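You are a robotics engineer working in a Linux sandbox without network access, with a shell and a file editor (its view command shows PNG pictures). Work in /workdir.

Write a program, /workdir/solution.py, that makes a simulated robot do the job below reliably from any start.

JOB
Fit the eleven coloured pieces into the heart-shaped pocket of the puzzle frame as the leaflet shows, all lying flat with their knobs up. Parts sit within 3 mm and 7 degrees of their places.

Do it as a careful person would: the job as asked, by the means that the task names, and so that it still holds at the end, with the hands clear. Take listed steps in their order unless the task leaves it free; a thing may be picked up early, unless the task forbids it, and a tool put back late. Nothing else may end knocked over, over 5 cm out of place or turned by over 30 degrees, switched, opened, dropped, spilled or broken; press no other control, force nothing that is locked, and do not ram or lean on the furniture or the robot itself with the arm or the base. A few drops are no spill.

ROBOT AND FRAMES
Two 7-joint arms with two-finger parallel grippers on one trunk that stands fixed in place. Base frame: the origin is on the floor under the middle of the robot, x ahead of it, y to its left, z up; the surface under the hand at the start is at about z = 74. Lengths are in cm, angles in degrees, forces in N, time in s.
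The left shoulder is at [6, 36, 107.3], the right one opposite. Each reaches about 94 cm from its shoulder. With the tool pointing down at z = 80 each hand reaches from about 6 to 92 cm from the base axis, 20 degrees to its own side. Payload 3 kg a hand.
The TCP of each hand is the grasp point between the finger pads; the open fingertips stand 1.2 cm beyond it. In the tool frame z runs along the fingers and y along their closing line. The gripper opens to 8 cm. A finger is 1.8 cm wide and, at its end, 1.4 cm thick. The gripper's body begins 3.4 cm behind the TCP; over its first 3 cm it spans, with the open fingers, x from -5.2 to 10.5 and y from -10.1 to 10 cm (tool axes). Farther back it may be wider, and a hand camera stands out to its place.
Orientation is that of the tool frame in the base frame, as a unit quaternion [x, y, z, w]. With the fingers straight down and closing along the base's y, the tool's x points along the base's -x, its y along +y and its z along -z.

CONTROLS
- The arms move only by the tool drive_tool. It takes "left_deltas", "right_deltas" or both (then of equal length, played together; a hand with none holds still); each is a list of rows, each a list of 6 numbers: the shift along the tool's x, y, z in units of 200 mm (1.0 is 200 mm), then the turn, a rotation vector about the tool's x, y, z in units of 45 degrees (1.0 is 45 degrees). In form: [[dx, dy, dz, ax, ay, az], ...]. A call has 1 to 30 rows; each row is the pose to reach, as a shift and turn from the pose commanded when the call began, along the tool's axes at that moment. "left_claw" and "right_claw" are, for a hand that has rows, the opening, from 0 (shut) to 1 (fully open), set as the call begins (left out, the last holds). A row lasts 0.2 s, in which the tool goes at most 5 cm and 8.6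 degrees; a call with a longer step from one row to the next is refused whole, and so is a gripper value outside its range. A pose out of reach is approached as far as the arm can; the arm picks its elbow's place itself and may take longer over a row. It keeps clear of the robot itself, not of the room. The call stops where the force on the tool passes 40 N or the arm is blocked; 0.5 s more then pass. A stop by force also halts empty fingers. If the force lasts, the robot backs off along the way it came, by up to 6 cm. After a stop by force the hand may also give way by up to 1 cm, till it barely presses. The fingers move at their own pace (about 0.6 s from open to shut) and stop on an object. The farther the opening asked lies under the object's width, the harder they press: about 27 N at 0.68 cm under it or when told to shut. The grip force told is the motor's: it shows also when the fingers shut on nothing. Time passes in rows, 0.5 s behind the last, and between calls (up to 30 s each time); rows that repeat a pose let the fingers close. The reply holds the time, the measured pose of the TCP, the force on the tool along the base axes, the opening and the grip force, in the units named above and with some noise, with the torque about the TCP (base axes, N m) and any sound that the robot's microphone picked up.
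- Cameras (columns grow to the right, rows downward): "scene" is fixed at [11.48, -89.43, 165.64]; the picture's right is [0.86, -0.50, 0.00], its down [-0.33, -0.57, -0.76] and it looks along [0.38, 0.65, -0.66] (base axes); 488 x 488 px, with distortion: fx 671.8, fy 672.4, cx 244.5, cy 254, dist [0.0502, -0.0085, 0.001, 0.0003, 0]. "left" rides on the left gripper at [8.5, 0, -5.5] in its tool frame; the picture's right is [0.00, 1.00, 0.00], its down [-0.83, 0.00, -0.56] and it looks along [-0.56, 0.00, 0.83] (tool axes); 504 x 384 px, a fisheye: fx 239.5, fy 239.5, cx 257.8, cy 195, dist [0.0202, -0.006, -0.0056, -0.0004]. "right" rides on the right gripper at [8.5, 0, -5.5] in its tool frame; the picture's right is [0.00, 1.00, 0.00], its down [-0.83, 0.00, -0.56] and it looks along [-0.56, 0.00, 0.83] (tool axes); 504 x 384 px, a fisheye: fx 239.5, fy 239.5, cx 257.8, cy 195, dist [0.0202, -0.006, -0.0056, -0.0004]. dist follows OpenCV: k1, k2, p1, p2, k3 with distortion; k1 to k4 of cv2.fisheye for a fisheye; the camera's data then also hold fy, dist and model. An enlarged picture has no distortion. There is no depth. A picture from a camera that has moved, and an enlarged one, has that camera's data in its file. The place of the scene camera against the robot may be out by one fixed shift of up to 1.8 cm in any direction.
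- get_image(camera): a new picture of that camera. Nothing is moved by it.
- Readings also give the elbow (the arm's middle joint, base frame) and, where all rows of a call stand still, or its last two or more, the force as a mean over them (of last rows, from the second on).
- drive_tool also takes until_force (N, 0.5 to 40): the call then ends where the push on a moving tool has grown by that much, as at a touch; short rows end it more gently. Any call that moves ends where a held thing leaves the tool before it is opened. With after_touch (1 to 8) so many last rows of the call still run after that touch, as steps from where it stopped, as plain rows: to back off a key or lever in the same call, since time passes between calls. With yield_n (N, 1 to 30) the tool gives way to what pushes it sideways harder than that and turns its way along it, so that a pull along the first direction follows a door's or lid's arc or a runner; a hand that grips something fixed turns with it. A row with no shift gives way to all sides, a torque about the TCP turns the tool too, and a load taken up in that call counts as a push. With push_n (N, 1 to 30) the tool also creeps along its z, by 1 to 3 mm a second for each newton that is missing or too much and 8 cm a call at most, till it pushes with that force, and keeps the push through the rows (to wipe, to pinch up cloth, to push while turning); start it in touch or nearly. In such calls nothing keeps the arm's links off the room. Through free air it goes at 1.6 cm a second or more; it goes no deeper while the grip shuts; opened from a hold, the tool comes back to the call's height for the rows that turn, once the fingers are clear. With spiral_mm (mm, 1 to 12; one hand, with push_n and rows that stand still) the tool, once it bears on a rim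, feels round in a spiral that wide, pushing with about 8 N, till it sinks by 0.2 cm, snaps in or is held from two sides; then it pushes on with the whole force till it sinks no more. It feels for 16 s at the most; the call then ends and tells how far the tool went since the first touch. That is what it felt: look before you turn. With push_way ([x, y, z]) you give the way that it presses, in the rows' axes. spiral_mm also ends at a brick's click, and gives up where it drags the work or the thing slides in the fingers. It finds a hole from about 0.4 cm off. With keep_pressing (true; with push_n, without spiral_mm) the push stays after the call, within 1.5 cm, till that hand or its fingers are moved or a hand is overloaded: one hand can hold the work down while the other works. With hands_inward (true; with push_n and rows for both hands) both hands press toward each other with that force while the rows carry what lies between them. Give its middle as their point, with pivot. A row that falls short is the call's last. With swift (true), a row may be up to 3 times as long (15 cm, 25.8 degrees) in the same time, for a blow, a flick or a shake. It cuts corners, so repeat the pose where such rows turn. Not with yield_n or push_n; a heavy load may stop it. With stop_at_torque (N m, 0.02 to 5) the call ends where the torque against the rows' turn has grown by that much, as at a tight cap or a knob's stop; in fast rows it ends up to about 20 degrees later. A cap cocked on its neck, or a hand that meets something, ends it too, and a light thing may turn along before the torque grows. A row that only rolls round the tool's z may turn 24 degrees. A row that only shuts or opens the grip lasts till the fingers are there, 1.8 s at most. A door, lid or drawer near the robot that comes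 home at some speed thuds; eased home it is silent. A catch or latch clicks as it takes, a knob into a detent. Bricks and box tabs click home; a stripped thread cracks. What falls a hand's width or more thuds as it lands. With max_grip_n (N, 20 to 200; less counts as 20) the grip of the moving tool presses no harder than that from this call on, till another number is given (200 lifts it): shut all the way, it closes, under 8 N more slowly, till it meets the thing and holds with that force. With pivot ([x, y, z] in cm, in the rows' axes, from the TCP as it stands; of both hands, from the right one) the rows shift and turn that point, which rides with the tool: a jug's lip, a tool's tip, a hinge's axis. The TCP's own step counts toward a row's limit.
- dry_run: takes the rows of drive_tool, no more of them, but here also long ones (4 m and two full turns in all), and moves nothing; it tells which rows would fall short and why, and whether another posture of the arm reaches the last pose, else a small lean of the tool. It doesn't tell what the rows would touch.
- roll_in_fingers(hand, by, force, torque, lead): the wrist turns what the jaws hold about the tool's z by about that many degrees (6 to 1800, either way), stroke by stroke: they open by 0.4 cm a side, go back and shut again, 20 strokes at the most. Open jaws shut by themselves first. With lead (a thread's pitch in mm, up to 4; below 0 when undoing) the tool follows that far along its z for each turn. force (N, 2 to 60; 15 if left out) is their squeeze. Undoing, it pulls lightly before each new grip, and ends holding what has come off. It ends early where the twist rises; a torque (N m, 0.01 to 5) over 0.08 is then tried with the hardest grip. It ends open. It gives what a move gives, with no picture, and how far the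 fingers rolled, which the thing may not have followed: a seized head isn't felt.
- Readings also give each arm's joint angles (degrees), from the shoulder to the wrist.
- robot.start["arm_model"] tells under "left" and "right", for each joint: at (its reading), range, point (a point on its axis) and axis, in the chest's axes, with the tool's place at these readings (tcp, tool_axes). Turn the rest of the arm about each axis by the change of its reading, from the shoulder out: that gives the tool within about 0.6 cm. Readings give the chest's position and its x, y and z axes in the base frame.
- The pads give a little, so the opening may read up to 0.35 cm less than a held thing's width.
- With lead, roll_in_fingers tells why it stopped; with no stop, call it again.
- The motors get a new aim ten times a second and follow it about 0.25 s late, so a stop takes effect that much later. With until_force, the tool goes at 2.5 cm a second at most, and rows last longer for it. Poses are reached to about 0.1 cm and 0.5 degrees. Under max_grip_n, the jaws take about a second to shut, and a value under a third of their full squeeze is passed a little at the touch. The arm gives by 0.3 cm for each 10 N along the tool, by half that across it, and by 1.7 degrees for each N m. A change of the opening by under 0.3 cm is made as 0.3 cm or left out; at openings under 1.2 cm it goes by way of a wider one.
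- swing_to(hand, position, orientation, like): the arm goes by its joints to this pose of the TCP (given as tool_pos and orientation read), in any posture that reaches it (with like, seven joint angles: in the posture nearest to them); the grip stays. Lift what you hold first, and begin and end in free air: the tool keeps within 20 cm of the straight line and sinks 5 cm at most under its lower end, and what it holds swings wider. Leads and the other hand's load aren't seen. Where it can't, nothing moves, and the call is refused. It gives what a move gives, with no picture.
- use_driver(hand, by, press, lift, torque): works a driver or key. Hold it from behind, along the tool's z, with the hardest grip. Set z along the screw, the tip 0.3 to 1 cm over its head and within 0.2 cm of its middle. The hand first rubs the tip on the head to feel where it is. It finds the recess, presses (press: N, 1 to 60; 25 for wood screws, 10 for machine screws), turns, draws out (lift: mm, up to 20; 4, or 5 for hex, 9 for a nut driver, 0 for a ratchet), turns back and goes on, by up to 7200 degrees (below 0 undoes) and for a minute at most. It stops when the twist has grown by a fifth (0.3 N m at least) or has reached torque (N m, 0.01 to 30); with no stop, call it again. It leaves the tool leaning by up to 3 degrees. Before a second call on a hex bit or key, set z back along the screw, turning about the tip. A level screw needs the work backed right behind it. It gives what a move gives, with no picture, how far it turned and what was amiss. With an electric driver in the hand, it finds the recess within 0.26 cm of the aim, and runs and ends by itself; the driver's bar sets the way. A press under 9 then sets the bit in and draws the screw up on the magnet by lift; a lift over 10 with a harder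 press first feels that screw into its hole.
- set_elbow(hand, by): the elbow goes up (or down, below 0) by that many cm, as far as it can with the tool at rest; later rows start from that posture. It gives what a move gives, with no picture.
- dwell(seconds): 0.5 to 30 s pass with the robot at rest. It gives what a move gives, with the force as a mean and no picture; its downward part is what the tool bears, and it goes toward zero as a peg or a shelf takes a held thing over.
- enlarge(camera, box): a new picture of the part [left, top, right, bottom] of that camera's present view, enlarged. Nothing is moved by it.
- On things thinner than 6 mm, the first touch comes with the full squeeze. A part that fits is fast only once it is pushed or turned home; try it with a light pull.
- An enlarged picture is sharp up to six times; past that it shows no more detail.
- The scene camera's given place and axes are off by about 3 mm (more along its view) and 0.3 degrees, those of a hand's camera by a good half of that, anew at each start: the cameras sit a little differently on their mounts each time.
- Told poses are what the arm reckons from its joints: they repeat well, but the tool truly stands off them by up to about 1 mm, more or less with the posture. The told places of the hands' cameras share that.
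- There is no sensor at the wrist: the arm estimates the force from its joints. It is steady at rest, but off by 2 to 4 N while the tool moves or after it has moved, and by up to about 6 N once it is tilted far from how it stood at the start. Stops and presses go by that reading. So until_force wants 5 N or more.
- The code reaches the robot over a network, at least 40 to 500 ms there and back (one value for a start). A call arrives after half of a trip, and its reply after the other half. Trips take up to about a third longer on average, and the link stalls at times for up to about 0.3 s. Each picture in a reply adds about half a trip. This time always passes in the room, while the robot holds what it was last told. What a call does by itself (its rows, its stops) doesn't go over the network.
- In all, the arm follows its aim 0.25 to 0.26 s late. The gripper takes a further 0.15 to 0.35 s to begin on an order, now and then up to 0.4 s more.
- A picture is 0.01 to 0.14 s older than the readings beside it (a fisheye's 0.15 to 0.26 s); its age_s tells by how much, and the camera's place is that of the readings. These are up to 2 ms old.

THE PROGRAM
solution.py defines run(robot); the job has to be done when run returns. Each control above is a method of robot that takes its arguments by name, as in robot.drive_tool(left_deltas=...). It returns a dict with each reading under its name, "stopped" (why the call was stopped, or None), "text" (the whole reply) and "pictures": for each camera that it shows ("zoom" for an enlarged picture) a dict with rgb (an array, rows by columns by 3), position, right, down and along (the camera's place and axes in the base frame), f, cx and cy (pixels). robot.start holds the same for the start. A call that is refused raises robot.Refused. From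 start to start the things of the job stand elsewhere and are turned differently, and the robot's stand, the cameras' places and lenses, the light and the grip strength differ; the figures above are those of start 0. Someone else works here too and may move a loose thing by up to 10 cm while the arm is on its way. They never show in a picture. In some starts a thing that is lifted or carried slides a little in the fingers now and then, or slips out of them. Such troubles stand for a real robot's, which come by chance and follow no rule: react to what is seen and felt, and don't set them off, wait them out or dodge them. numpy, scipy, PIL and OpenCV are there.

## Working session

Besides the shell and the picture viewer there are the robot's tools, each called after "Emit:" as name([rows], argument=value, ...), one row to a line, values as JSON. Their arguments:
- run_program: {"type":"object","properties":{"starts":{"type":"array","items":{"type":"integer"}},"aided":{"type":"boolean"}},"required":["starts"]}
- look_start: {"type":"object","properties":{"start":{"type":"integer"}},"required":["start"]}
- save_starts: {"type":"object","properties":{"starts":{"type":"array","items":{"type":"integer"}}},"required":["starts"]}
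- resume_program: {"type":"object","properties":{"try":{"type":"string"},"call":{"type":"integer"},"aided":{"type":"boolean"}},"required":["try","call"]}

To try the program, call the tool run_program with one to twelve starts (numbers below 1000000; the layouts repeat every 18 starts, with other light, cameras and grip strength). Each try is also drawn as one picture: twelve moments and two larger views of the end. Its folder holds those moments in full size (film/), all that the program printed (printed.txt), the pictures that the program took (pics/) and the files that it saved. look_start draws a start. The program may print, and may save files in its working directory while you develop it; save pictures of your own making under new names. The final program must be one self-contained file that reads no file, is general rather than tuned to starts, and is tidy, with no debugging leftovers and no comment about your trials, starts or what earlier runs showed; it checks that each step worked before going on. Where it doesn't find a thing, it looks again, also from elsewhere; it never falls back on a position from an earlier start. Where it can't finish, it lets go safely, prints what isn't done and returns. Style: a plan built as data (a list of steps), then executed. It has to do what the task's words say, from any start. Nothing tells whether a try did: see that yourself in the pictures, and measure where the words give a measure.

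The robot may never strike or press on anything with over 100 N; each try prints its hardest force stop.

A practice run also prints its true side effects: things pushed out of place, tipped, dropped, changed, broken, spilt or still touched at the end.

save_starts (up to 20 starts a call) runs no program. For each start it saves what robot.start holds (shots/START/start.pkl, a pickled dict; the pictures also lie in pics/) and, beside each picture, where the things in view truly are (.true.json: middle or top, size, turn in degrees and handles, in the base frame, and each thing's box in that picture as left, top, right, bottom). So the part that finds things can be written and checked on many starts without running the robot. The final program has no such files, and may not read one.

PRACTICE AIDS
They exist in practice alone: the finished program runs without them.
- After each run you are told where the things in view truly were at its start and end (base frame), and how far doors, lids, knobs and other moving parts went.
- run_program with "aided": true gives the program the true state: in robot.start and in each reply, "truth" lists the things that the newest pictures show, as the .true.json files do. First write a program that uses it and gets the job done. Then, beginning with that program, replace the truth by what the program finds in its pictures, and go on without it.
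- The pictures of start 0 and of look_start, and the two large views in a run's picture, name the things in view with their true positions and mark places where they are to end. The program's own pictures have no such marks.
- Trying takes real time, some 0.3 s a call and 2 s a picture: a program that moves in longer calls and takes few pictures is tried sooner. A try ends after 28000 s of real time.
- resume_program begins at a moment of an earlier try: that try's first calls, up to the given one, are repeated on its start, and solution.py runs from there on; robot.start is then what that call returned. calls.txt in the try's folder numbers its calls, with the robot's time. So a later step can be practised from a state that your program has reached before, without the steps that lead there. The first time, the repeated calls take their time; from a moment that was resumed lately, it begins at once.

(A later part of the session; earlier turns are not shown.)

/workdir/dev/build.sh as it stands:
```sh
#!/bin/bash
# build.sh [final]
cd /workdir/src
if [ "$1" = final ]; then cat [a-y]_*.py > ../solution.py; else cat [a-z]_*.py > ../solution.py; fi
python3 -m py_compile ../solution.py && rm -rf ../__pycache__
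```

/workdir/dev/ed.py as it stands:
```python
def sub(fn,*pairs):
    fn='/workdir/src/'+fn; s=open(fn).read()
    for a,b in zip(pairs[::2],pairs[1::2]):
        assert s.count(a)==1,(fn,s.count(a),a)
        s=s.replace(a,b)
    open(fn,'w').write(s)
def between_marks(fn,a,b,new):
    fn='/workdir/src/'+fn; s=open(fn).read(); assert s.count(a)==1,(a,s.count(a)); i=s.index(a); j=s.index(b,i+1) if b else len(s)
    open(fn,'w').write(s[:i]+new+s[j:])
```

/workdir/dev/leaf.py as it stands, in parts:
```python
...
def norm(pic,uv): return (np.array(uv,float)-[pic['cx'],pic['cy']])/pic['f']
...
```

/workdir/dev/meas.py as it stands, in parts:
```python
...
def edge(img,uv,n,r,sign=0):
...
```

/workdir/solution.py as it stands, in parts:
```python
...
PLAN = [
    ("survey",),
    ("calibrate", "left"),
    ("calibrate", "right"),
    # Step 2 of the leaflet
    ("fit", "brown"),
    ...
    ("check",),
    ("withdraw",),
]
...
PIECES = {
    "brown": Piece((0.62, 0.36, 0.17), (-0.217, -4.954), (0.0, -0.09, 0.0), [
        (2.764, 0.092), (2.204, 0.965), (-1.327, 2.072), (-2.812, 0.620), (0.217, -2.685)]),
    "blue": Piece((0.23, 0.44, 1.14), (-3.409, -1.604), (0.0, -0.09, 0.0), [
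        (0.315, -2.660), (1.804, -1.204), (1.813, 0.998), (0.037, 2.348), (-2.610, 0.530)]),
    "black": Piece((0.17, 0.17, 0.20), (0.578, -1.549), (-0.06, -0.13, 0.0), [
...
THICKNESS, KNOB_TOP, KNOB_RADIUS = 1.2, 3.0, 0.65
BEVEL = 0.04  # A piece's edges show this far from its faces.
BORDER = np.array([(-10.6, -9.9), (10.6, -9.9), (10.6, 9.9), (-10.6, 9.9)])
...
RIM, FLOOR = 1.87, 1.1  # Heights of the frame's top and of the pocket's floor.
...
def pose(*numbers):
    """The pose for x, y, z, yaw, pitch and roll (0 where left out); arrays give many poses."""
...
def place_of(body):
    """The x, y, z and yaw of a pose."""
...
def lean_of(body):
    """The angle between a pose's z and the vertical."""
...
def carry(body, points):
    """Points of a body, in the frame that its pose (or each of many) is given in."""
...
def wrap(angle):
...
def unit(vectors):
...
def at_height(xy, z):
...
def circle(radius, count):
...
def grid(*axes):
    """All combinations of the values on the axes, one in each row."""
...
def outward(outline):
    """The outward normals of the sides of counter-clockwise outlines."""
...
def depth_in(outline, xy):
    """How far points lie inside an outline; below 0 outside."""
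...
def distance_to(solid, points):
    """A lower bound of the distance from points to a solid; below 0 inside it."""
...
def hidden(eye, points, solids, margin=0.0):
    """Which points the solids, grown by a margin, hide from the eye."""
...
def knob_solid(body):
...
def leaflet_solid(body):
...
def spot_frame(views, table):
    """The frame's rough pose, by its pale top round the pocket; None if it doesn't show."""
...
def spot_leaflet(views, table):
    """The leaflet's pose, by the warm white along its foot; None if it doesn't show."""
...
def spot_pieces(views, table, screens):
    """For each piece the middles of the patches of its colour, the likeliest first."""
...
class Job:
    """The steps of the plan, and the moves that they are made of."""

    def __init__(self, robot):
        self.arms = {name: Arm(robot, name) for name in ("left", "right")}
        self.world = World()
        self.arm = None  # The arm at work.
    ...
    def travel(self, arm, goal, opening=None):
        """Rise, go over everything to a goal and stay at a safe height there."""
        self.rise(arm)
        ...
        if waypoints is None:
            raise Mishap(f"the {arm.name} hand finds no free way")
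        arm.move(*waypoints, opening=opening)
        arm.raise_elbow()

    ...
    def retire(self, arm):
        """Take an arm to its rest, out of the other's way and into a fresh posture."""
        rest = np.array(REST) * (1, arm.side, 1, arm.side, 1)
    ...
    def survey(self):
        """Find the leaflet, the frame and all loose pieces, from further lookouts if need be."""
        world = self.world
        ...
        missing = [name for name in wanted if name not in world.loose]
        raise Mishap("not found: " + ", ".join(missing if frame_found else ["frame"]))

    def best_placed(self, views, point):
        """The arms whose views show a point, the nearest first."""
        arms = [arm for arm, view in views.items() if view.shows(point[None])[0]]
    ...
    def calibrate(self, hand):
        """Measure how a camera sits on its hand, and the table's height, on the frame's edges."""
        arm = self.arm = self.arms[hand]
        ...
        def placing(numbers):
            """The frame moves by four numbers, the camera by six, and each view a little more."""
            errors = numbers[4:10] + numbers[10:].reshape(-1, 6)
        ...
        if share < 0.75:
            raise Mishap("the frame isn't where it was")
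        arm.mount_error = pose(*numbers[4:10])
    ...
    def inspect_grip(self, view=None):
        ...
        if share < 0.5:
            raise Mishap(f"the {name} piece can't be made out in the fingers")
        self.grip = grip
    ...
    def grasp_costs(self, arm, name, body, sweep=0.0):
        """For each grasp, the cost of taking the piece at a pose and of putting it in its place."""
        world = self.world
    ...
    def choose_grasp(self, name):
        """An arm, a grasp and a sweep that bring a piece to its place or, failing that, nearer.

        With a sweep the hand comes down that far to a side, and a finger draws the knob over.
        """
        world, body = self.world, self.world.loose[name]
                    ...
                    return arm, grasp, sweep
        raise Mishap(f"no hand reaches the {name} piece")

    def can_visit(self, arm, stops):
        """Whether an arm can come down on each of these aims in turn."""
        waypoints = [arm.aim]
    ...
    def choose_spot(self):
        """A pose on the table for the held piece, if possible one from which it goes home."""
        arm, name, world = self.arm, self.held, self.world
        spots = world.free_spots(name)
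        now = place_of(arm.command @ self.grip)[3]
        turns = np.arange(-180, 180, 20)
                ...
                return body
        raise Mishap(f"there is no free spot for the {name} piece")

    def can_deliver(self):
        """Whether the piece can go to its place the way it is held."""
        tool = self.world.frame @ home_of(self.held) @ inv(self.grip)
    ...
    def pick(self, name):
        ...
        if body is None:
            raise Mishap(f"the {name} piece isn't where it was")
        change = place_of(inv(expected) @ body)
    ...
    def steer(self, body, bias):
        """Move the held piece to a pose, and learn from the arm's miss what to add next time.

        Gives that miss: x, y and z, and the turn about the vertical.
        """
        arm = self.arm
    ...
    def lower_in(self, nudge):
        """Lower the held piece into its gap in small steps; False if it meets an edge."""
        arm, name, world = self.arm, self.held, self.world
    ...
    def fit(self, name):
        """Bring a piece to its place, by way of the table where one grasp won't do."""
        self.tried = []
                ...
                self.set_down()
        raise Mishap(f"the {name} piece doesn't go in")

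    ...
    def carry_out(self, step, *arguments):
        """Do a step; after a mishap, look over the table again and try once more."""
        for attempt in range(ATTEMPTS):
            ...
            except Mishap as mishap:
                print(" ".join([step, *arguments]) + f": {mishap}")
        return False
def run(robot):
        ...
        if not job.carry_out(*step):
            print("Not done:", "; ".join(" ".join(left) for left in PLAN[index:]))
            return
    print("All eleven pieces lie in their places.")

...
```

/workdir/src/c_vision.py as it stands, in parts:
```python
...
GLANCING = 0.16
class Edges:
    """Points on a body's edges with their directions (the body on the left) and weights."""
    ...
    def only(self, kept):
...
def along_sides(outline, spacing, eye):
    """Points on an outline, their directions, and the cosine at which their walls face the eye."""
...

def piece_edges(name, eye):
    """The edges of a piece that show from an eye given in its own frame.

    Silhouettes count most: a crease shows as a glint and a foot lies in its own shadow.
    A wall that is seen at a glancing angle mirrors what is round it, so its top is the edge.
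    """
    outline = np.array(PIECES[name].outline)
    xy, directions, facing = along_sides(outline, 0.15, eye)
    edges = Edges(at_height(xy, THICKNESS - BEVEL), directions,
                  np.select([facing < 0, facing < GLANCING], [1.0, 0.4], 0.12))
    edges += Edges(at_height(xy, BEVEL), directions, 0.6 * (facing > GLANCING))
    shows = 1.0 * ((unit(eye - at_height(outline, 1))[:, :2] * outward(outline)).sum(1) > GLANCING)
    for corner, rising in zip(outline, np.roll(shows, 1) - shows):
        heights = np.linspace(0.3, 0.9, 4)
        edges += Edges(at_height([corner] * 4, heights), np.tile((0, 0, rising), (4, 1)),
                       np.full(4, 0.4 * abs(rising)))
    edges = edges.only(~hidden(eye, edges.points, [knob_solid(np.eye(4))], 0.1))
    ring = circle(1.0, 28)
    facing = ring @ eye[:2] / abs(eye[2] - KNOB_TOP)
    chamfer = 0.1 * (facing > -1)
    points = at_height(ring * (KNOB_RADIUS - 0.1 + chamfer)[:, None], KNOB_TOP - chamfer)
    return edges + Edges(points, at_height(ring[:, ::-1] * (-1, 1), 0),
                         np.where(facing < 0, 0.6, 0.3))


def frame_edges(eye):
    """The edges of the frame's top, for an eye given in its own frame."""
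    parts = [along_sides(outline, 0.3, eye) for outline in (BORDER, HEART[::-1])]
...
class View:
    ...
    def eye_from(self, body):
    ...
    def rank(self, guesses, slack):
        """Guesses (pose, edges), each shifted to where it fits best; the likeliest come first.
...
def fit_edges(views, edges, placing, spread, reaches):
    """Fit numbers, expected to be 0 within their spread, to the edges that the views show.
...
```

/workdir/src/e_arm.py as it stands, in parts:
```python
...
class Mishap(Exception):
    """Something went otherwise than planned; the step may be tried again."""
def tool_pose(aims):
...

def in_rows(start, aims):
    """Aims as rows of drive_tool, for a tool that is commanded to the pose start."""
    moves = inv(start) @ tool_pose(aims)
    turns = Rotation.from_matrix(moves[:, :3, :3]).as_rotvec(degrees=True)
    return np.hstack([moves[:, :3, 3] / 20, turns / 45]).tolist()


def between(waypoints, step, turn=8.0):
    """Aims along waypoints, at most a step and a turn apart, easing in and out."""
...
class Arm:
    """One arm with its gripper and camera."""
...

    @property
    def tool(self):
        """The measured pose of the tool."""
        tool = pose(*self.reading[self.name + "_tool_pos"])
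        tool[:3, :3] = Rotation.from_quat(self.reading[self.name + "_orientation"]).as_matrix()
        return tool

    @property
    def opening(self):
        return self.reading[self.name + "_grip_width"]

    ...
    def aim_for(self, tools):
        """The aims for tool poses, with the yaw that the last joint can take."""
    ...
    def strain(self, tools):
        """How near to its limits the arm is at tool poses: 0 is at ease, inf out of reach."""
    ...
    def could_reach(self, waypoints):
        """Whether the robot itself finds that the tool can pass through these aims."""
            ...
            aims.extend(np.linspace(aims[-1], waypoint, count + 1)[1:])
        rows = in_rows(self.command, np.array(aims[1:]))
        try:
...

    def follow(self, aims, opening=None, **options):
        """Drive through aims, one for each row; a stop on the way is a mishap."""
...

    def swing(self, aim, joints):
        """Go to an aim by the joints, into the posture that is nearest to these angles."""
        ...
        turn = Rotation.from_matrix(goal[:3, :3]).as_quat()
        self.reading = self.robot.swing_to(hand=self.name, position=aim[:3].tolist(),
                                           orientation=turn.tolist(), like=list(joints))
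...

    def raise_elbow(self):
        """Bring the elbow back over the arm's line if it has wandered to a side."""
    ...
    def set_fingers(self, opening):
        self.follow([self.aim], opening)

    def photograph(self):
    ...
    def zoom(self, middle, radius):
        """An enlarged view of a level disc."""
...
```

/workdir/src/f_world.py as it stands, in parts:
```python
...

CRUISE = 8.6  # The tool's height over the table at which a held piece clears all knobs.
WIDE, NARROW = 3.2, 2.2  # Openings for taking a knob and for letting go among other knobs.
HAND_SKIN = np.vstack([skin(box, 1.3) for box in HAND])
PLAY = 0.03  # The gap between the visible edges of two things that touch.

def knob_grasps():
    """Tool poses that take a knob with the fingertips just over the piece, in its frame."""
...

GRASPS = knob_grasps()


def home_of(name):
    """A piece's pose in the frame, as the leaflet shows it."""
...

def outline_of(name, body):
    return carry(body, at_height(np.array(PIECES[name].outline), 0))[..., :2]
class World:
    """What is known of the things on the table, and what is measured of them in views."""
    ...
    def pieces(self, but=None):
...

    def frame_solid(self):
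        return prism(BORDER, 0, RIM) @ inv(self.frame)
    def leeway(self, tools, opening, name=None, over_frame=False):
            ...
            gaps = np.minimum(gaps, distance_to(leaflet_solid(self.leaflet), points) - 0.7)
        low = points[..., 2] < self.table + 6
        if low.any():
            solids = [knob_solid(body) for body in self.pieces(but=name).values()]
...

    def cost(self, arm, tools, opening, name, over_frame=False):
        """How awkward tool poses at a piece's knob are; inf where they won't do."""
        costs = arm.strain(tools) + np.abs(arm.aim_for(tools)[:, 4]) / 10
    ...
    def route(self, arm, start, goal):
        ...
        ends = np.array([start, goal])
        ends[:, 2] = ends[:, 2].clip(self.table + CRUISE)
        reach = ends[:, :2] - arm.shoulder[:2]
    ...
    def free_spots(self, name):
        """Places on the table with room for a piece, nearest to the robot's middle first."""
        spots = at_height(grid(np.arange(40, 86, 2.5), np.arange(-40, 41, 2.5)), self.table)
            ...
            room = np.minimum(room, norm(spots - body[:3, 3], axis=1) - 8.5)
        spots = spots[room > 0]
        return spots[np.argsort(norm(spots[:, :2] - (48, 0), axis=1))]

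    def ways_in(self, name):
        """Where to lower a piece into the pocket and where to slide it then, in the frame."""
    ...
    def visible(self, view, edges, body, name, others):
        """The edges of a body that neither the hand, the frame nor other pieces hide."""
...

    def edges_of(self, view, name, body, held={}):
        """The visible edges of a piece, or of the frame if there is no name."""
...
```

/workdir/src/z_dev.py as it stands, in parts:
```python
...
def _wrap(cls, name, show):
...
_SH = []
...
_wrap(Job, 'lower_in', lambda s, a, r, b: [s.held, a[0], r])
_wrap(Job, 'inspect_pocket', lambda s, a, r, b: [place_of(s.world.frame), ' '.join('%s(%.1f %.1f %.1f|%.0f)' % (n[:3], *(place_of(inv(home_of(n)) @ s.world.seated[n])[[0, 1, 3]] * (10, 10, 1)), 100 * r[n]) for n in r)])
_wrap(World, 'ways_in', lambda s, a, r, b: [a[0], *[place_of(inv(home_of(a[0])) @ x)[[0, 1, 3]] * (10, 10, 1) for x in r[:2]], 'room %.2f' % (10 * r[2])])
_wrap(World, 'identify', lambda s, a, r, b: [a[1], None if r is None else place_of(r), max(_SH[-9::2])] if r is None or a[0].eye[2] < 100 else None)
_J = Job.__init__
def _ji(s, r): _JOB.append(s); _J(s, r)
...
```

```bash
cd /workdir/dev; python3 - <<'E'
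exec(open('ed.py').read())
between_marks('c_vision.py','def piece_edges(','def frame_edges','''def piece_edges(name, eye):
    """The edges of a piece that show from an eye given in its own frame.

    Silhouettes count most: a crease shows as a glint and a foot lies in its own shadow.
    A wall that is seen at a glancing angle mirrors what is round it, so its top is the edge.
    """
    outline = np.array(PIECES[name].outline)
    xy, directions, facing = along_sides(outline, 0.15, eye)
    top = at_height(xy, THICKNESS - BEVEL)
    crease = top + BEVEL * (np.cross((0, 0, 1), directions) + (0, 0, 1))
    edges = Edges(top, directions, np.select([facing < 0, facing < GLANCING], [1.0, 0.4]))
    edges += Edges(crease, directions, 0.25 * (facing > GLANCING))
    edges += Edges(at_height(xy, BEVEL), directions, 0.6 * (facing > GLANCING))
    shows = (unit(eye - at_height(outline, 1))[:, :2] * outward(outline)).sum(1) > GLANCING
    for corner, rising in zip(outline, 1.0 * np.roll(shows, 1) - shows):
        edges += Edges(at_height([corner] * 4, np.linspace(0.3, 0.9, 4)),
                       np.tile((0, 0, rising), (4, 1)), np.full(4, 0.4 * abs(rising)))
    edges = edges.only(~hidden(eye, edges.points, [knob_solid(np.eye(4))], 0.1))
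    ring = circle(1.0, 28)
    facing = ring @ eye[:2] / abs(eye[2] - KNOB_TOP)
    chamfer = 0.1 * (facing > -1)
    points = at_height(ring * (KNOB_RADIUS - 0.1 + chamfer)[:, None], KNOB_TOP - chamfer)
    return edges + Edges(points, at_height(ring[:, ::-1] * (-1, 1), 0),
                         np.where(facing < 0, 0.6, 0.3))


''')
sub('e_arm.py','''    turns = Rotation.from_matrix(moves[:, :3, :3]).as_rotvec(degrees=True)
    return''','''    turns = Rotation.from_matrix(moves[:, :3, :3]).as_rotvec(degrees=True)
    for k in range(1, len(turns)):
        if norm(turns[k] - turns[k - 1]) > 180:  # The turn goes on past half a circle.
            turns[k] -= 360 * unit(turns[k])
    return''','''def in_rows(start, aims):
    """Aims as rows of drive_tool, for a tool that is commanded to the pose start."""
    moves = inv(start) @ tool_pose(aims)''','''def in_rows(start, tools):
    """Poses as rows of drive_tool, for a tool that is commanded to the pose start."""
    moves = inv(start) @ tools''','''in_rows(self.command, np.array(aims[1:]))''','''in_rows(self.command, tool_pose(np.array(aims[1:])))''')
between_marks('e_arm.py','    def follow(','    def swing','''    def follow(self, tools, opening=None, **options):
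        """Drive through poses, one for each row."""
        if opening is not None:
            options[self.name + "_claw"] = opening / 8
        for first in range(0, len(tools), 30):
            part = np.array(tools[first:first + 30])
            options[self.name + "_deltas"] = in_rows(self.command, part)
            self.arrive(self.robot.drive_tool(**options), part[-1])

    def arrive(self, reply, goal):
        """Take in the reply to a move; a stop on the way is a mishap."""
        self.reading, self.command = reply, goal
        if reply["stopped"] or np.abs((goal - self.tool) * (8, 8, 8, 1)).max() > 1.0:
            self.command = self.tool
            raise Mishap(f"the {self.name} hand stopped short ({reply['stopped']})")

    def move(self, *waypoints, step=4.5, **options):
        aims = between([self.aim, *waypoints], step)
        self.follow(tool_pose(np.array([*aims, aims[-1]])), **options)

    def lift_to(self, z):
        """Go straight up, with the tool turned as it is."""
        if self.command[2, 3] < z - 0.3:
            climb = between([np.zeros(3), (0, 0, z - self.command[2, 3])], 1.5)
            self.follow(pose(*climb.T) @ self.command)

''')
between_marks('e_arm.py','        self.reading = self.robot.swing_to(','    def raise_elbow','''        self.arrive(self.robot.swing_to(hand=self.name, position=aim[:3].tolist(),
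                                        orientation=turn.tolist(), like=list(joints)), goal)

''')
sub('e_arm.py','self.follow([self.aim], opening)','self.follow([self.command], opening)',
'''    @property
    def aim(self):''','''    @property
    def askew(self):
        """Whether a move that fell short has left the fingers' closing line off level."""
        return abs(self.command[2, 1]) > 0.07

    @property
    def aim(self):''')

sub('f_world.py','''CRUISE = 8.6  # The tool's height over the table at which a held piece clears all knobs.
''','','''    def frame_solid(self):''','''    @property
    def cruise(self):
        """The tool's height at which a held piece clears all knobs."""
        bases = [body[2, 3] for body in self.loose.values()]
        return max([self.table + FLOOR, *bases]) + KNOB_TOP + 4.5

    def on_frame(self, body):
        return depth_in(BORDER, (inv(self.frame) @ body)[:2, 3]) > 0

    def frame_solid(self):''','''        low = points[..., 2] < self.table + 6
''','''        low = points[..., 2] < self.cruise - 2
''','''ends[:, 2].clip(self.table + CRUISE)''','''ends[:, 2].clip(self.cruise)''',
'''    def cost(self, arm, tools, opening, name, over_frame=False):
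        """How awkward tool poses at a piece's knob are; inf where they won't do."""''','''    def cost(self, arm, tools, opening, name=None, over_frame=False):
        """How awkward tool poses are; inf where they won't do."""''',
'''        """Places on the table with room for a piece, nearest to the robot's middle first."""''','''        """Places on the table with room for a piece."""''',
'''        spots = spots[room > 0]
        return spots[np.argsort(norm(spots[:, :2] - (48, 0), axis=1))]
''','''        return spots[room > 0]
''','''def outline_of(''','''def error_of(name, body):
    """The shift (x, y) and the turn from a piece's place to a pose in the frame."""
    return place_of(inv(home_of(name)) @ body)[[0, 1, 3]]


def acceptable(error):
    return norm(error[:2]) < 0.26 and abs(error[2]) < 5


def outline_of(''','''GRASPS = knob_grasps()
''','''GRASPS = knob_grasps()
# Tool poses from which the camera sees the origin well.
VANTAGES = pose(0, 0, 0, *grid(range(0, 360, 30), range(180, 221, 10)).T) @ pose(0, 0, -17)
''')
between_marks('f_world.py','    def edges_of(',None,'''    def edges_of(self, view, name, body, held=None):
        """The visible edges of a piece, or of the frame if there is no name."""
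        eye = view.eye_from(body)
        edges = frame_edges(eye) if name is None else piece_edges(name, eye)
        return self.visible(view, edges, body, name, {**self.pieces(), **(held or {})})

    def refine(self, view, name, body, spread, reaches, held=None):
        """A body's pose fitted to a view, and the share of its visible edges that fit."""
        edges = self.edges_of(view, name, body, held)
        change, share = fit_edges([view], [edges], lambda numbers: [body @ pose(*numbers)],
                                  spread, reaches)
        return body @ pose(*change), share

    def best_fit(self, view, name, guesses, spread, reaches):
        """The pose of a piece that fits a view best, from guesses; None if none fits."""
        fits = []
        for body in guesses:
            body, _ = self.refine(view, name, body, spread, reaches)
            fits.append(self.refine(view, name, body, np.multiply(spread, 0.5), (3, 2, 2)))
        body, share = max(fits, key=lambda fit: fit[1])
        return body if share > 0.65 else None

    def identify(self, view, name, place):
        """The pose of a piece that lies level near a place; None if the view shows none."""
        guesses = pose(*place, np.arange(0, 360, 5))
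        ranked = view.rank([(body, self.edges_of(view, name, body)) for body in guesses], 0.22)
        give = 0.06 * (view.eye[2] < self.table + 25)  # Only a near view tells the height.
        return self.best_fit(view, name, ranked[:5], (0.3, 0.3, give, 4), (8, 5, 3))

    def identify_fallen(self, view, name, xy):
        """The pose of a piece near xy that may lie on other things, or lean on them."""
        leans = pose(0, 0, 0, *np.vstack([(0, 0), grid(range(0, 360, 45), (15, 30))]).T)
        turns = (leans[:, None] @ pose(0, 0, 0, np.arange(0, 360, 10))).reshape(-1, 4, 4)
        guesses = np.vstack([pose(*xy, self.table + z) @ turns for z in (0.3, 1.9, 3.5)])
        ranked = view.rank([(body, piece_edges(name, view.eye_from(body))) for body in guesses], 0.35)
        return self.best_fit(view, name, ranked[:40], UNBOUND, (12, 8, 5, 3))
''')
sub('f_world.py','''PLAY = 0.03''','''UNBOUND = (0.4, 0.4, 0.8, 5, 8, 8)  # How far off a guess at a fallen piece's pose may be.
PLAY = 0.03''')
E
cat > /workdir/src/g_job.py <<'E'


# ---------------------------------------------------------------------------------- The job

# Aims are given for the left hand; the right hand takes their mirror image.
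REST, REST_JOINTS = (42, 29, 102, 0, 0), (10, -30, 2, 157, 1, 52, 11)
LOOKOUTS = [(54, 22, 120, 0, 0), (68, 24, 108, 0, 0), (46, 22, 108, 0, 0), (56, 30, 116, -25, 10)]
CALIBRATION_TURNS = [(75, 10), (-10, 0), (-95, 25), (-180, 35)]  # Yaw from the arm's line, tilt.
# Heights over the pocket's floor at which a piece halts on its way in.
STAIRS = (1.6, 1.35, 1.05, 0.8, 0.55, 0.35)
# Shifts and turns that are tried in turn where a piece meets an edge on its way in.
NUDGES = [(0, 0, 0), (0, 0, 0), (0.07, 0, 0), (-0.07, 0, 0), (0, 0.07, 0), (0, -0.07, 0),
          (0, 0, 1.5), (0, 0, -1.5)]
HANDOVER = (48, 0)  # Both hands reach this spot in any turn.
DETOUR = 14  # The cost of laying a piece down on its way.
SWEEP = 2.6
ATTEMPTS = 8


class Job:
    """The steps of the plan, and the moves that they are made of."""

    def __init__(self, robot):
        self.troubles = (Mishap, robot.Refused)
        self.arms = {name: Arm(robot, name) for name in ("left", "right")}
        self.world = World()
        self.arm = self.arms["left"]  # The arm at work,
        self.held = None  # the name of the piece in its fingers,
        self.grip = None  # and that piece's pose in the tool frame.
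        self.due = {}  # The pieces whose turn has come, with the grasps tried on each.
        self.laid = []  # Poses in which pieces have been laid down.
        self.last_seen = {}  # Where pieces were when they were lost from sight.
        self.last_yaw = 0.0  # The hand's turn in the last look from above.
        self.calibrated = False

    # Moving

    def travel(self, arm, goal, opening=None):
        """Rise, go over everything to a goal and stay at a safe height there."""
        arm.lift_to(self.world.cruise)
        waypoints = self.world.route(arm, arm.aim, goal)
        if waypoints is None:
            raise Mishap(f"the {arm.name} hand finds no free way")
        arm.move(*waypoints, opening=opening)
        arm.raise_elbow()

    def go_to_post(self, arm, post):
        aim = np.array(post) * (1, arm.side, 1, arm.side, 1)
        if norm(aim - arm.aim) > 1:
            self.travel(arm, aim)

    def retire(self, arm):
        """Take an arm to its rest, out of the other's way and into a fresh posture."""
        rest = np.array(REST) * (1, arm.side, 1, arm.side, 1)
        if norm(rest - arm.aim) > 1:
            aim = arm.aim
            line = aim[:2] - arm.shoulder[:2]
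            aim[:2] -= unit(line) * max(0, norm(line) - 72)
            aim[2] = max(aim[2], self.world.cruise + 7.5)
            if arm.askew:
                arm.lift_to(aim[2])
            else:
                self.travel(arm, aim)
            arm.swing(rest, REST_JOINTS)

    def make_way_for(self, arm):
        for other in self.arms.values():
            if other is not arm:
                self.retire(other)

    def arms_in_turn(self):
        return sorted(self.arms.values(), key=lambda arm: arm is not self.arm)

    def can_visit(self, arm, stops):
        """Whether an arm can come down on each of these aims in turn."""
        waypoints = [arm.aim]
        for stop in stops:
            route = self.world.route(arm, waypoints[-1], stop)
            if route is None:
                return False
            waypoints += [*route, stop]
        self.make_way_for(arm)
        return arm.could_reach(waypoints[1:])

    # Looking

    def survey(self):
        """Find the leaflet, the frame and all loose pieces, from further lookouts if need be."""
        world = self.world
        known, world.loose = world.loose, {}
        for lookout in LOOKOUTS:
            for arm in self.arms_in_turn():
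                self.go_to_post(arm, lookout)
            views = {arm: arm.photograph() for arm in self.arms.values()}
            leaflet = spot_leaflet(views.values(), world.table)
            world.leaflet = world.leaflet if leaflet is None else leaflet
            missing = ["leaflet"] if world.leaflet is None else []
            missing += [] if self.find_frame(views) else ["frame"]
            if not missing:
                self.find_pieces(views, known)
                missing = self.missing_pieces()
            if not missing:
                return
        raise Mishap("not found: " + ", ".join(missing))

    def missing_pieces(self):
        return [name for name in PIECES if name not in self.world.pieces()]

    def best_placed(self, views, point):
        """The arms whose views show a point, the nearest first."""
        arms = [arm for arm, view in views.items() if view.shows(point[None])[0]]
        return sorted(arms, key=lambda arm: norm(views[arm].eye - point))

    def find_frame(self, views):
        world = self.world
        rough = spot_frame(views.values(), world.table)
        for arm in [] if rough is None else self.best_placed(views, rough[:3, 3]):
            world.frame = rough
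            view = arm.zoom(rough[:3, 3] + (0, 0, RIM), 16)
            frame, share = world.refine(view, None, rough, (0.5, 0.5, 0.3, 2), (12, 8, 4, 2))
            if share > 0.5:
                world.frame = pose(*frame[:2, 3], world.table, place_of(frame)[3])
                return True
        return False

    def find_pieces(self, views, known):
        """Look at the patches of the missing pieces' colours, first from afar, then closely."""
        world = self.world
        screens = [leaflet_solid(world.leaflet), world.frame_solid()]
        spots = spot_pieces(views.values(), world.table, screens)
        for name in self.missing_pieces():
            self.find_on_table(views, name, spots[name], known.get(name))
        world.set_sides()
        if self.missing_pieces():
            spots = spot_pieces(views.values(), world.table, screens[:1])
        for name in self.missing_pieces():
            hints = [self.last_seen[name], world.frame[:2, 3]] if name in self.last_seen else []
            self.find_fallen(name, spots[name][:2] + hints)

    def find_on_table(self, views, name, spots, known):
        world = self.world
        if known is not None and any(norm(spot - known[:2, 3]) < 1.5 for spot in spots):
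            if name not in self.last_seen:
                world.loose[name] = known
                return
        for spot in spots[:4]:
            middle = np.r_[spot, world.table + THICKNESS]
            for arm in self.best_placed(views, middle)[:1]:
                body = world.identify(arm.zoom(middle, 5.5), name, (*spot, world.table))
                if body is not None:
                    world.loose[name] = body
                    return

    def find_fallen(self, name, spots):
        world = self.world
        for spot in spots:
            view = self.look_at(np.r_[spot, world.table + 2], 9)
            body = None if view is None else world.identify_fallen(view, name, spot)
            if body is not None:
                world.enter(name, body)
                return

    def look_at(self, point, radius):
        """A view of a disc from above, if possible from another side than the last; or None."""
        tools, options = pose(*point) @ VANTAGES, []
        for arm in self.arms.values():
            aims = arm.aim_for(tools)
            costs = (self.world.cost(arm, tools, WIDE) + 4 * (arm is not self.arm)
                     + 2 * np.cos(np.radians(aims[:, 3] - self.last_yaw)))
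            options += [(cost, arm, aim) for cost, aim in zip(costs, aims) if np.isfinite(cost)]
        for _, arm, aim in sorted(options, key=lambda option: option[0]):
            if self.can_visit(arm, [aim]):
                self.arm, self.last_yaw = arm, aim[3]
                self.travel(arm, aim, WIDE)
                return arm.zoom(point, radius)
        return None

    def calibrate(self, hand):
        """Measure how a camera sits on its hand, and the table's height, on the frame's edges."""
        arm = self.arm = self.arms[hand]
        world, views = self.world, []
        self.make_way_for(arm)
        arm.mount_error = np.eye(4)
        line = world.frame[:2, 3] - arm.shoulder[:2]
        for turn, tilt in CALIBRATION_TURNS:
            xy = arm.shoulder[:2] + unit(line) * min(norm(line), 77 if turn < -150 else 68)
            yaw = np.degrees(np.arctan2(line[1], line[0])) + arm.side * turn
            self.travel(arm, np.array([*xy, world.table + 20, yaw, tilt]))
            views.append(arm.zoom(world.frame[:3, 3] + (0, 0, RIM), 13))

        def placing(numbers):
            """The frame moves by four numbers, the camera by six, and each view a little more."""
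            errors = numbers[4:10] + numbers[10:].reshape(-1, 6)
            return [view.camera @ inv(view.camera @ pose(*error)) @ world.frame @ pose(*numbers[:4])
                    for view, error in zip(views, errors)]

        spread = [0.5, 0.5, 0.04 if self.calibrated else 0.5, 2] + [0.2] * 6
        spread += [0.02, 0.02, 0.02, 0.04, 0.04, 0.04] * len(views)
        edges = [world.edges_of(view, None, world.frame) for view in views]
        numbers, share = fit_edges(views, edges, placing, spread, (16, 10, 6, 3, 2, 2))
        if share < 0.85:
            raise Mishap("the frame isn't where it was")
        arm.mount_error = pose(*numbers[4:10])
        world.frame = world.frame @ pose(*numbers[:4])
        world.set_table(world.frame[2, 3])
        self.calibrated = True

    def inspect_pocket(self, view):
        """Measure the frame and the pieces in it anew; gives the pieces that are seen to lie flat."""
        world = self.world
        held = {self.held: view.tool @ self.grip} if self.held else {}
        frame, share = world.refine(view, None, world.frame, (0.2, 0.2, 0.03, 1),
                                    (8, 5, 3, 2, 2), held)
        if share < 0.6:
            raise Mishap("the frame isn't where it was")
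        world.frame, seen = frame, []
        for name, body in world.seated.items():
            near = world.refine(view, name, frame @ body, (0.03, 0.03, 0, 0.6), (4, 3, 2, 2), held)
            far = world.refine(view, name, frame @ body, (0.15, 0.15, 0, 2), (10, 6, 4, 2, 2), held)
            body, share = far if far[1] > near[1] + 0.1 else near
            if share > 0.6:
                world.seated[name] = inv(frame) @ body
                seen.append(name)
        return seen

    def review(self):
        """Look into the pocket from two sides; gives the error of each piece in it."""
        world = self.world
        errors = {name: [] for name in world.seated}
        for _ in range(2):
            view = self.look_at(world.frame[:3, 3] + (0, 0, RIM), 10)
            if view is None:
                raise Mishap("no hand can look into the frame")
            for name in self.inspect_pocket(view):
                errors[name].append(error_of(name, world.seated[name]))
        errors = {name: np.mean(found, axis=0) for name, found in errors.items() if found}
        self.reject([name for name in world.seated
                     if name not in errors or not acceptable(errors[name])])
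        return errors

    def reject(self, names):
        """Strike pieces from the list of those in their places."""
        for name in names:
            self.last_seen[name] = (self.world.frame @ self.world.seated.pop(name))[:2, 3]
        if names:
            raise Mishap("not seen lying flat and in place: " + ", ".join(names))

    def inspect_grip(self, view=None):
        """Measure how the held piece sits in the fingers; False if it can't be made out."""
        arm, name, world = self.arm, self.held, self.world
        self.feel_grip()
        view = view or arm.zoom(carry(arm.tool @ self.grip, np.array([(0, 0, 1.2)]))[0], 4.2)

        def refine(grip, spread, reaches):
            def placing(numbers):
                x, y, z, spin, pitch, roll = numbers
                return [view.tool @ pose(x, y, z, 0, pitch, roll) @ grip @ pose(0, 0, 0, spin)]

            edges = world.edges_of(view, name, view.tool @ grip)
            numbers, share = fit_edges([view], [edges], placing, spread, reaches)
            return inv(view.tool) @ placing(numbers)[0], share

        grip, share = refine(self.grip, (0.03, 0.015, 0.015, 0.7, 0.2, 0.1), (5, 3, 2, 2))
        if share < 0.8:
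            slips = grid([0, 0.4, 0.8], range(-24, 25, 8), range(-20, 21, 10))
            guesses = (view.tool @ pose(0, 0, 0, 0, slips[:, 1]) @ self.grip
                       @ pose(0, 0, -slips[:, 0], slips[:, 2]))
            ranked = view.rank([(body, world.edges_of(view, name, body)) for body in guesses], 0.06)
            for body in [view.tool @ grip, *ranked[:6]]:
                other = inv(view.tool) @ body
                other = pose(0, self.grip[1, 3] - other[1, 3]) @ other
                other, _ = refine(other, (0.2, 0.015, 0.2, 5, 4, 0.1), (10, 6, 4))
                other, fitting = refine(other, (0.1, 0.015, 0.1, 2, 2, 0.1), (3, 2, 2))
                if fitting > share + 0.08:
                    grip, share = other, fitting
        if share > 0.55:
            self.grip = grip
        return share > 0.55

    def feel_grip(self):
        if not 1.0 < self.arm.opening < 1.5:
            raise Mishap(f"the {self.held} piece isn't held by its knob")

    # Planning

    def grasp_costs(self, arm, name, body, sweep=0.0):
        """For each grasp, the cost of taking the piece at a pose and of putting it in its place."""
        world = self.world
        tools = body @ GRASPS @ pose(0, sweep)
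        take = world.cost(arm, tools, WIDE + 1.8 * abs(sweep), name, world.on_frame(body))
        put = np.full(len(GRASPS), np.inf)
        able = np.isfinite(take)
        put[able] = world.cost(arm, world.frame @ home_of(name) @ GRASPS[able], NARROW, name, True)
        return take, 1.5 * put

    def choose_grasp(self, name):
        """An arm, a grasp and a sweep that bring a piece to its place or, failing that, nearer.

        With a sweep the hand comes down that far to a side, and a finger draws the knob over.
        """
        world, body = self.world, self.world.loose[name]
        for sweeps in ([0.0], [-SWEEP, SWEEP]):
            options = []
            for arm, sweep in product(self.arms.values(), sweeps):
                take, put = self.grasp_costs(arm, name, body, sweep)
                starts = arm.aim_for(body @ GRASPS @ pose(0, sweep))
                ends = arm.aim_for(world.frame @ home_of(name) @ GRASPS)
                turning = np.abs(ends[:, 3] - starts[:, 3]) + np.abs(starts[:, 3] - arm.aim[3])
                for grasp in self.due[name]:
                    take += 3 * np.exp(-norm(GRASPS - grasp, axis=(1, 2)) ** 2 / 0.1)
                choices = [(1, take + DETOUR)]
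                choices += [(2, take + put + turning / 400)] if is_level(body) else []
                for legs, costs in choices:
                    options += [(costs[k], arm, GRASPS[k], sweep, [starts[k], ends[k]][:legs])
                                for k in np.argsort(costs)[:12] if np.isfinite(costs[k])]
            for _, arm, grasp, sweep, stops in sorted(options, key=lambda option: option[0]):
                if self.can_visit(arm, stops):
                    return arm, grasp, sweep
        raise Mishap(f"no hand reaches the {name} piece")

    def choose_spot(self, distance):
        """A pose on the table for the held piece, if possible one from which it goes home.

        It should be at least that distance from the frame, and unlike those chosen before.
        """
        arm, name, world = self.arm, self.held, self.world
        spots, turns = world.free_spots(name), np.arange(-180, 180, 20)
        bodies = pose(*spots.T[:, :, None], place_of(arm.command @ self.grip)[3] + turns)
        costs = arm.strain(bodies @ inv(self.grip)) + np.abs(turns) / 200
        costs += norm(spots[:, :2] - HANDOVER, axis=1)[:, None] / 4
        costs += 2 * (distance - distance_to(world.frame_solid(), spots))[:, None].clip(0)
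        for body in self.laid[-3:]:
            costs += 4 * np.exp(-norm((bodies - body) * (6, 6, 6, 1), axis=(2, 3)) ** 2 / 30)
        bodies = bodies.reshape(-1, 4, 4)[np.argsort(costs, axis=None)[:150]]
        bodies = bodies[np.isfinite(world.cost(arm, bodies @ inv(self.grip), WIDE, name))][:24]

        def onward(body):
            costs = [sum(self.grasp_costs(other, name, body)).min() for other in self.arms.values()]
            return min(*costs, DETOUR)

        for body in [*sorted(bodies[:8], key=onward), *bodies[8:]]:
            if self.can_visit(arm, [arm.aim_for(body @ inv(self.grip))]):
                self.laid.append(body)
                return body
        raise Mishap(f"there is no free spot for the {name} piece")

    def can_deliver(self):
        """Whether the piece can go to its place the way it is held."""
        tool = self.world.frame @ home_of(self.held) @ inv(self.grip)
        cost = self.world.cost(self.arm, tool[None], NARROW, self.held, True)[0]
        return 1.5 * cost < DETOUR and self.can_visit(self.arm, [self.arm.aim_for(tool)])

    # Handling

    def pick(self, name):
        """Take a loose piece by its knob and lift it, unless it lies otherwise than was thought."""
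        world = self.world
        arm, grasp, sweep = self.choose_grasp(name)
        self.arm, expected = arm, world.loose[name]
        self.travel(arm, arm.aim_for(expected @ grasp @ pose(0, sweep)), WIDE + 1.8 * abs(sweep))
        self.last_seen[name] = expected[:2, 3]
        view = arm.zoom(expected[:3, 3] + (0, 0, THICKNESS), 5)
        if is_level(expected):
            body = world.identify(view, name, expected[:3, 3])
        else:
            body = world.best_fit(view, name, [expected], UNBOUND, (16, 10, 6, 3))
        if body is None:
            raise Mishap(f"the {name} piece isn't where it was")
        world.loose[name] = body
        if np.abs((body - expected) * (7, 7, 7, 1)).max() > 1:
            return
        self.due[name].append(grasp)
        aim = arm.aim_for(body @ grasp @ pose(0, sweep))
        arm.move(aim + (0, 0, 2.5, 0, 0), step=1.5)
        arm.move(aim, step=0.5, until_force=15)
        for opening in (6.0, 4.0, 2.0, 0.0) if sweep else (0.0,):
            arm.set_fingers(opening)
        self.held, self.grip = name, inv(grasp)
        del world.loose[name]
        self.feel_grip()
        self.measure_grip(body)
        arm.lift_to(world.cruise)
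        self.feel_grip()

    def measure_grip(self, body):
        """Measure the piece in the shut fingers while it still lies, near a pose."""
        arm = self.arm
        view, share = arm.zoom(body[:3, 3] + (0, 0, THICKNESS), 4.2), 0
        if is_level(body):
            body = pose(*-arm.tool[:2, 1] * (inv(arm.tool) @ body)[1, 3]) @ body
            body, share = self.world.refine(view, self.held, body, (0.1, 0.1, 0.02, 2),
                                            (12, 8, 4, 2, 2))
            self.grip = inv(view.tool) @ body
        if share < 0.7:
            self.inspect_grip(view)

    def let_go(self, opening):
        """Open the fingers and lift the hand away."""
        self.last_seen[self.held] = self.arm.tool[:2, 3]
        self.held = None
        self.arm.set_fingers(opening)
        self.arm.lift_to(self.world.cruise)

    def set_down(self, distance=0):
        """Lay the held piece on a free spot of the table, that far from the frame if possible."""
        arm, name = self.arm, self.held
        self.inspect_grip()
        body = self.choose_spot(distance)
        self.travel(arm, arm.aim_for(body @ inv(self.grip)))
        self.inspect_grip()
        aim = arm.aim_for(body @ inv(self.grip))
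        arm.move(aim + (0, 0, 2.0, 0, 0), step=1.5)
        arm.move(aim, step=0.4, until_force=15)
        self.world.loose[name] = body
        self.let_go(WIDE)

    def steer(self, body, bias):
        """Move the held piece to a pose, and learn from the arm's miss what to add next time.

        Gives that miss: x, y and z, and the turn about the vertical.
        """
        arm = self.arm
        aim = arm.aim_for(body @ inv(self.grip))
        aim[:4] += bias
        arm.move(aim, step=1.0)
        miss = place_of(arm.tool @ self.grip) - place_of(body)
        miss[3] = wrap(miss[3])
        bias -= 0.5 * miss * (1, 1, 0, 1)
        return miss

    def lower_in(self, nudge):
        """Lower the held piece into its gap in small steps; False if it meets an edge."""
        arm, world = self.arm, self.world
        entry, seat, room = world.ways_in(self.held)
        entry = world.frame @ entry @ pose(*nudge[:2], 0, nudge[2])
        self.steer(entry @ pose(0, 0, 1.9), np.zeros(4))
        if not self.inspect_grip():
            return False
        bias, misses = np.zeros(4), []
        for height in STAIRS:
            for _ in range(4 if height == STAIRS[1] else 1):
                misses.append(self.steer(entry @ pose(0, 0, height), bias))
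                if norm(misses[-1][:2]) + 0.05 * abs(misses[-1][3]) < max(0.5 * room, 0.035):
                    break
            if misses[-1][2] - misses[:2][-1][2] > 0.16:
                return False
        bias[2] = -misses[-1][2]
        self.inspect_grip()
        body = inv(entry) @ arm.tool @ self.grip
        if lean_of(body) > 3 or body[2, 3] > STAIRS[-1] + 0.2:
            return False
        for height in (0.15, 0.05):
            self.steer(world.frame @ seat @ pose(0, 0, height), bias)
        return True

    def insert(self):
        """Carry the held piece to the frame and put it in its place."""
        arm, name, world = self.arm, self.held, self.world
        self.travel(arm, arm.aim_for(world.frame @ home_of(name) @ inv(self.grip)))
        for nudge in NUDGES:
            middle = (world.frame @ home_of(name))[:3, 3] + (0, 0, THICKNESS)
            if not self.inspect_grip():
                raise Mishap(f"the {name} piece can't be made out in the fingers")
            self.inspect_pocket(arm.zoom(middle, 9))
            if self.lower_in(nudge):
                x, y, _, yaw = place_of(inv(world.frame) @ arm.tool @ self.grip)
                world.seated[name] = pose(x, y, FLOOR, yaw)
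                self.let_go(NARROW)
                seen = self.inspect_pocket(arm.zoom(middle, 8))
                if name not in seen or not acceptable(error_of(name, world.seated[name])):
                    self.reject([name])
                return
            arm.lift_to(world.cruise)
        raise Mishap(f"the {name} piece doesn't go in")

    def bring_home(self, name):
        """Bring a piece to its place, by way of the table where one grasp won't do."""
        for _ in range(6):
            level = is_level(self.world.loose[name])
            self.pick(name)
            if self.held and level and self.can_deliver():
                return self.insert()
            if self.held:
                self.set_down()
        raise Mishap(f"no hand brings the {name} piece to its place")

    def catch_up(self):
        """Put in all pieces whose turn has come, in their order."""
        for name in self.due:
            if name not in self.world.seated:
                self.bring_home(name)

    def free_hands(self):
        """Get the hands empty and clear of everything."""
        arm = self.arm
        if self.held and not 1.0 < arm.opening < 1.5:
            self.let_go(max(WIDE, min(8, arm.opening + 1)))
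        for other in self.arms_in_turn():
            other.lift_to(self.world.cruise + (0 if self.held else 4))
            if other.askew:
                self.retire(other)
        if self.held:
            self.set_down(distance=15)

    def recover(self):
        """Find out how things stand after a mishap."""
        self.free_hands()
        self.survey()
        if self.world.seated and not any(map(self.world.on_frame, self.world.loose.values())):
            self.review()

    # Steps, besides survey and calibrate

    def fit(self, name):
        self.due.setdefault(name, [])
        self.catch_up()

    def check(self):
        """Make sure that every piece lies flat and in its place."""
        self.catch_up()
        for name, error in self.review().items():
            print(f"{name}: {10 * norm(error[:2]):.1f} mm and {abs(error[2]):.1f} degrees off")

    def withdraw(self):
        self.free_hands()
        for arm in self.arms_in_turn():
            self.retire(arm)

    def carry_out(self, step, *arguments):
        """Do a step; after a mishap, look over the table again and try once more."""
        for attempt in range(ATTEMPTS):
            try:
                if attempt and step != "withdraw":
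                    self.recover()
                getattr(self, step)(*arguments)
                return True
            except self.troubles as mishap:
                print(" ".join([step, *arguments]) + f": {mishap}")
        return False


def run(robot):
    job = Job(robot)
    for index, step in enumerate(PLAN):
        if not job.carry_out(*step):
            job.carry_out("withdraw")
            print("Not done:", "; ".join(" ".join(left) for left in PLAN[index:]))
            return
    print("All eleven pieces lie in their places.")
E
python3 - <<'E'
exec(open('/workdir/dev/ed.py').read())
sub('f_world.py','''    def frame_solid(self):''','''    def set_table(self, z):
        self.loose = {name: pose(0, 0, z - self.table) @ body for name, body in self.loose.items()}
        self.table = z

    def set_sides(self):
        """Keep the hands near the stretch of the table where the pieces first lay."""
        sideways = [body[1, 3] for body in self.loose.values()] + [-28, 28]
        if not self.seated:
            self.sides = (min(sideways) - 17, max(sideways) + 17)

    def enter(self, name, body):
        """Take note of a piece that was found in any pose."""
        if lean_of(body) < 3:
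            body = pose(*place_of(body))
        local = inv(self.frame) @ body
        if is_level(body) and abs(local[2, 3] - FLOOR) < 0.3 and acceptable(error_of(name, local)):
            self.seated[name] = pose(*local[:2, 3], FLOOR, place_of(local)[3])
        else:
            self.loose[name] = body

    def frame_solid(self):''','''def acceptable(''','''def is_level(body):
    return lean_of(body) < 0.5


def acceptable(''')
sub('z_dev.py','''' '.join('%s(%.1f %.1f %.1f|%.0f)' % (n[:3], *(place_of(inv(home_of(n)) @ s.world.seated[n])[[0, 1, 3]] * (10, 10, 1)), 100 * r[n]) for n in r)''','''' '.join('%s(%.1f %.1f %.1f|%.0f)' % (n[:3], *(error_of(n, s.world.seated[n]) * (10, 10, 1)), 100 * max(_SH[len(_SH) - 2 * (len(s.world.seated) - k):][:2])) for k, n in enumerate(s.world.seated))''',
"_J = Job.__init__","""_wrap(World, 'identify_fallen', lambda s, a, r, b: [a[1], a[2], None if r is None else (place_of(r), 'lean %.1f' % lean_of(r)), np.array(sorted(_SH[-79::2])[::-1][:8])])
_J = Job.__init__""")
E
./build.sh; python3 -m pyflakes ../solution.py 2>/dev/null | head
```

```text
(no output)
```

```bash
cd /workdir/dev; cat replay.py; timeout 500 python3 replay.py 012_start1 2>&1 | tail -15 | cut -c1-200
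```

```text
import sys,pickle,glob,os,cv2
run=glob.glob(f'/workdir/runs/{sys.argv[1]}*')[0]; L=pickle.load(open(run+'/log.pkl','rb'))
os.makedirs('/tmp/rp',exist_ok=True); os.chdir('/tmp/rp')
def unpack(r):
    r=dict(r)
    if r.get('pictures'): r['pictures']={c:dict(p,rgb=cv2.imdecode(p['rgb'],1)) for c,p in r['pictures'].items()}
    return r
class R:
    Refused=ValueError; start=unpack(L[0][2]); i=0
    def __getattr__(s,n):
        def g(**k):
            R.i+=1; assert L[R.i][0]==n,(R.i,n,L[R.i][0]); return unpack(L[R.i][2])
        return g
exec(open('/workdir/solution.py').read()); run(R())
  File "<string>", line 1413, in fit
  File "<string>", line 1388, in catch_up
  File "<string>", line 1379, in bring_home
  File "<string>", line 1362, in insert
  File "<string>", line 1478, in g
  File "<string>", line 1339, in lower_in
  File "<string>", line 1478, in g
  File "<string>", line 1322, in steer
  File "<string>", line 649, in move
  File "<string>", line 638, in follow
  File "<string>", line 1463, in g
  File "/workdir/dev/replay.py", line 12, in g
    R.i+=1; assert L[R.i][0]==n,(R.i,n,L[R.i][0]); return unpack(L[R.i][2])
                   ^^^^^^^^^^^^
AssertionError: (291, 'drive_tool', 'enlarge')
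```

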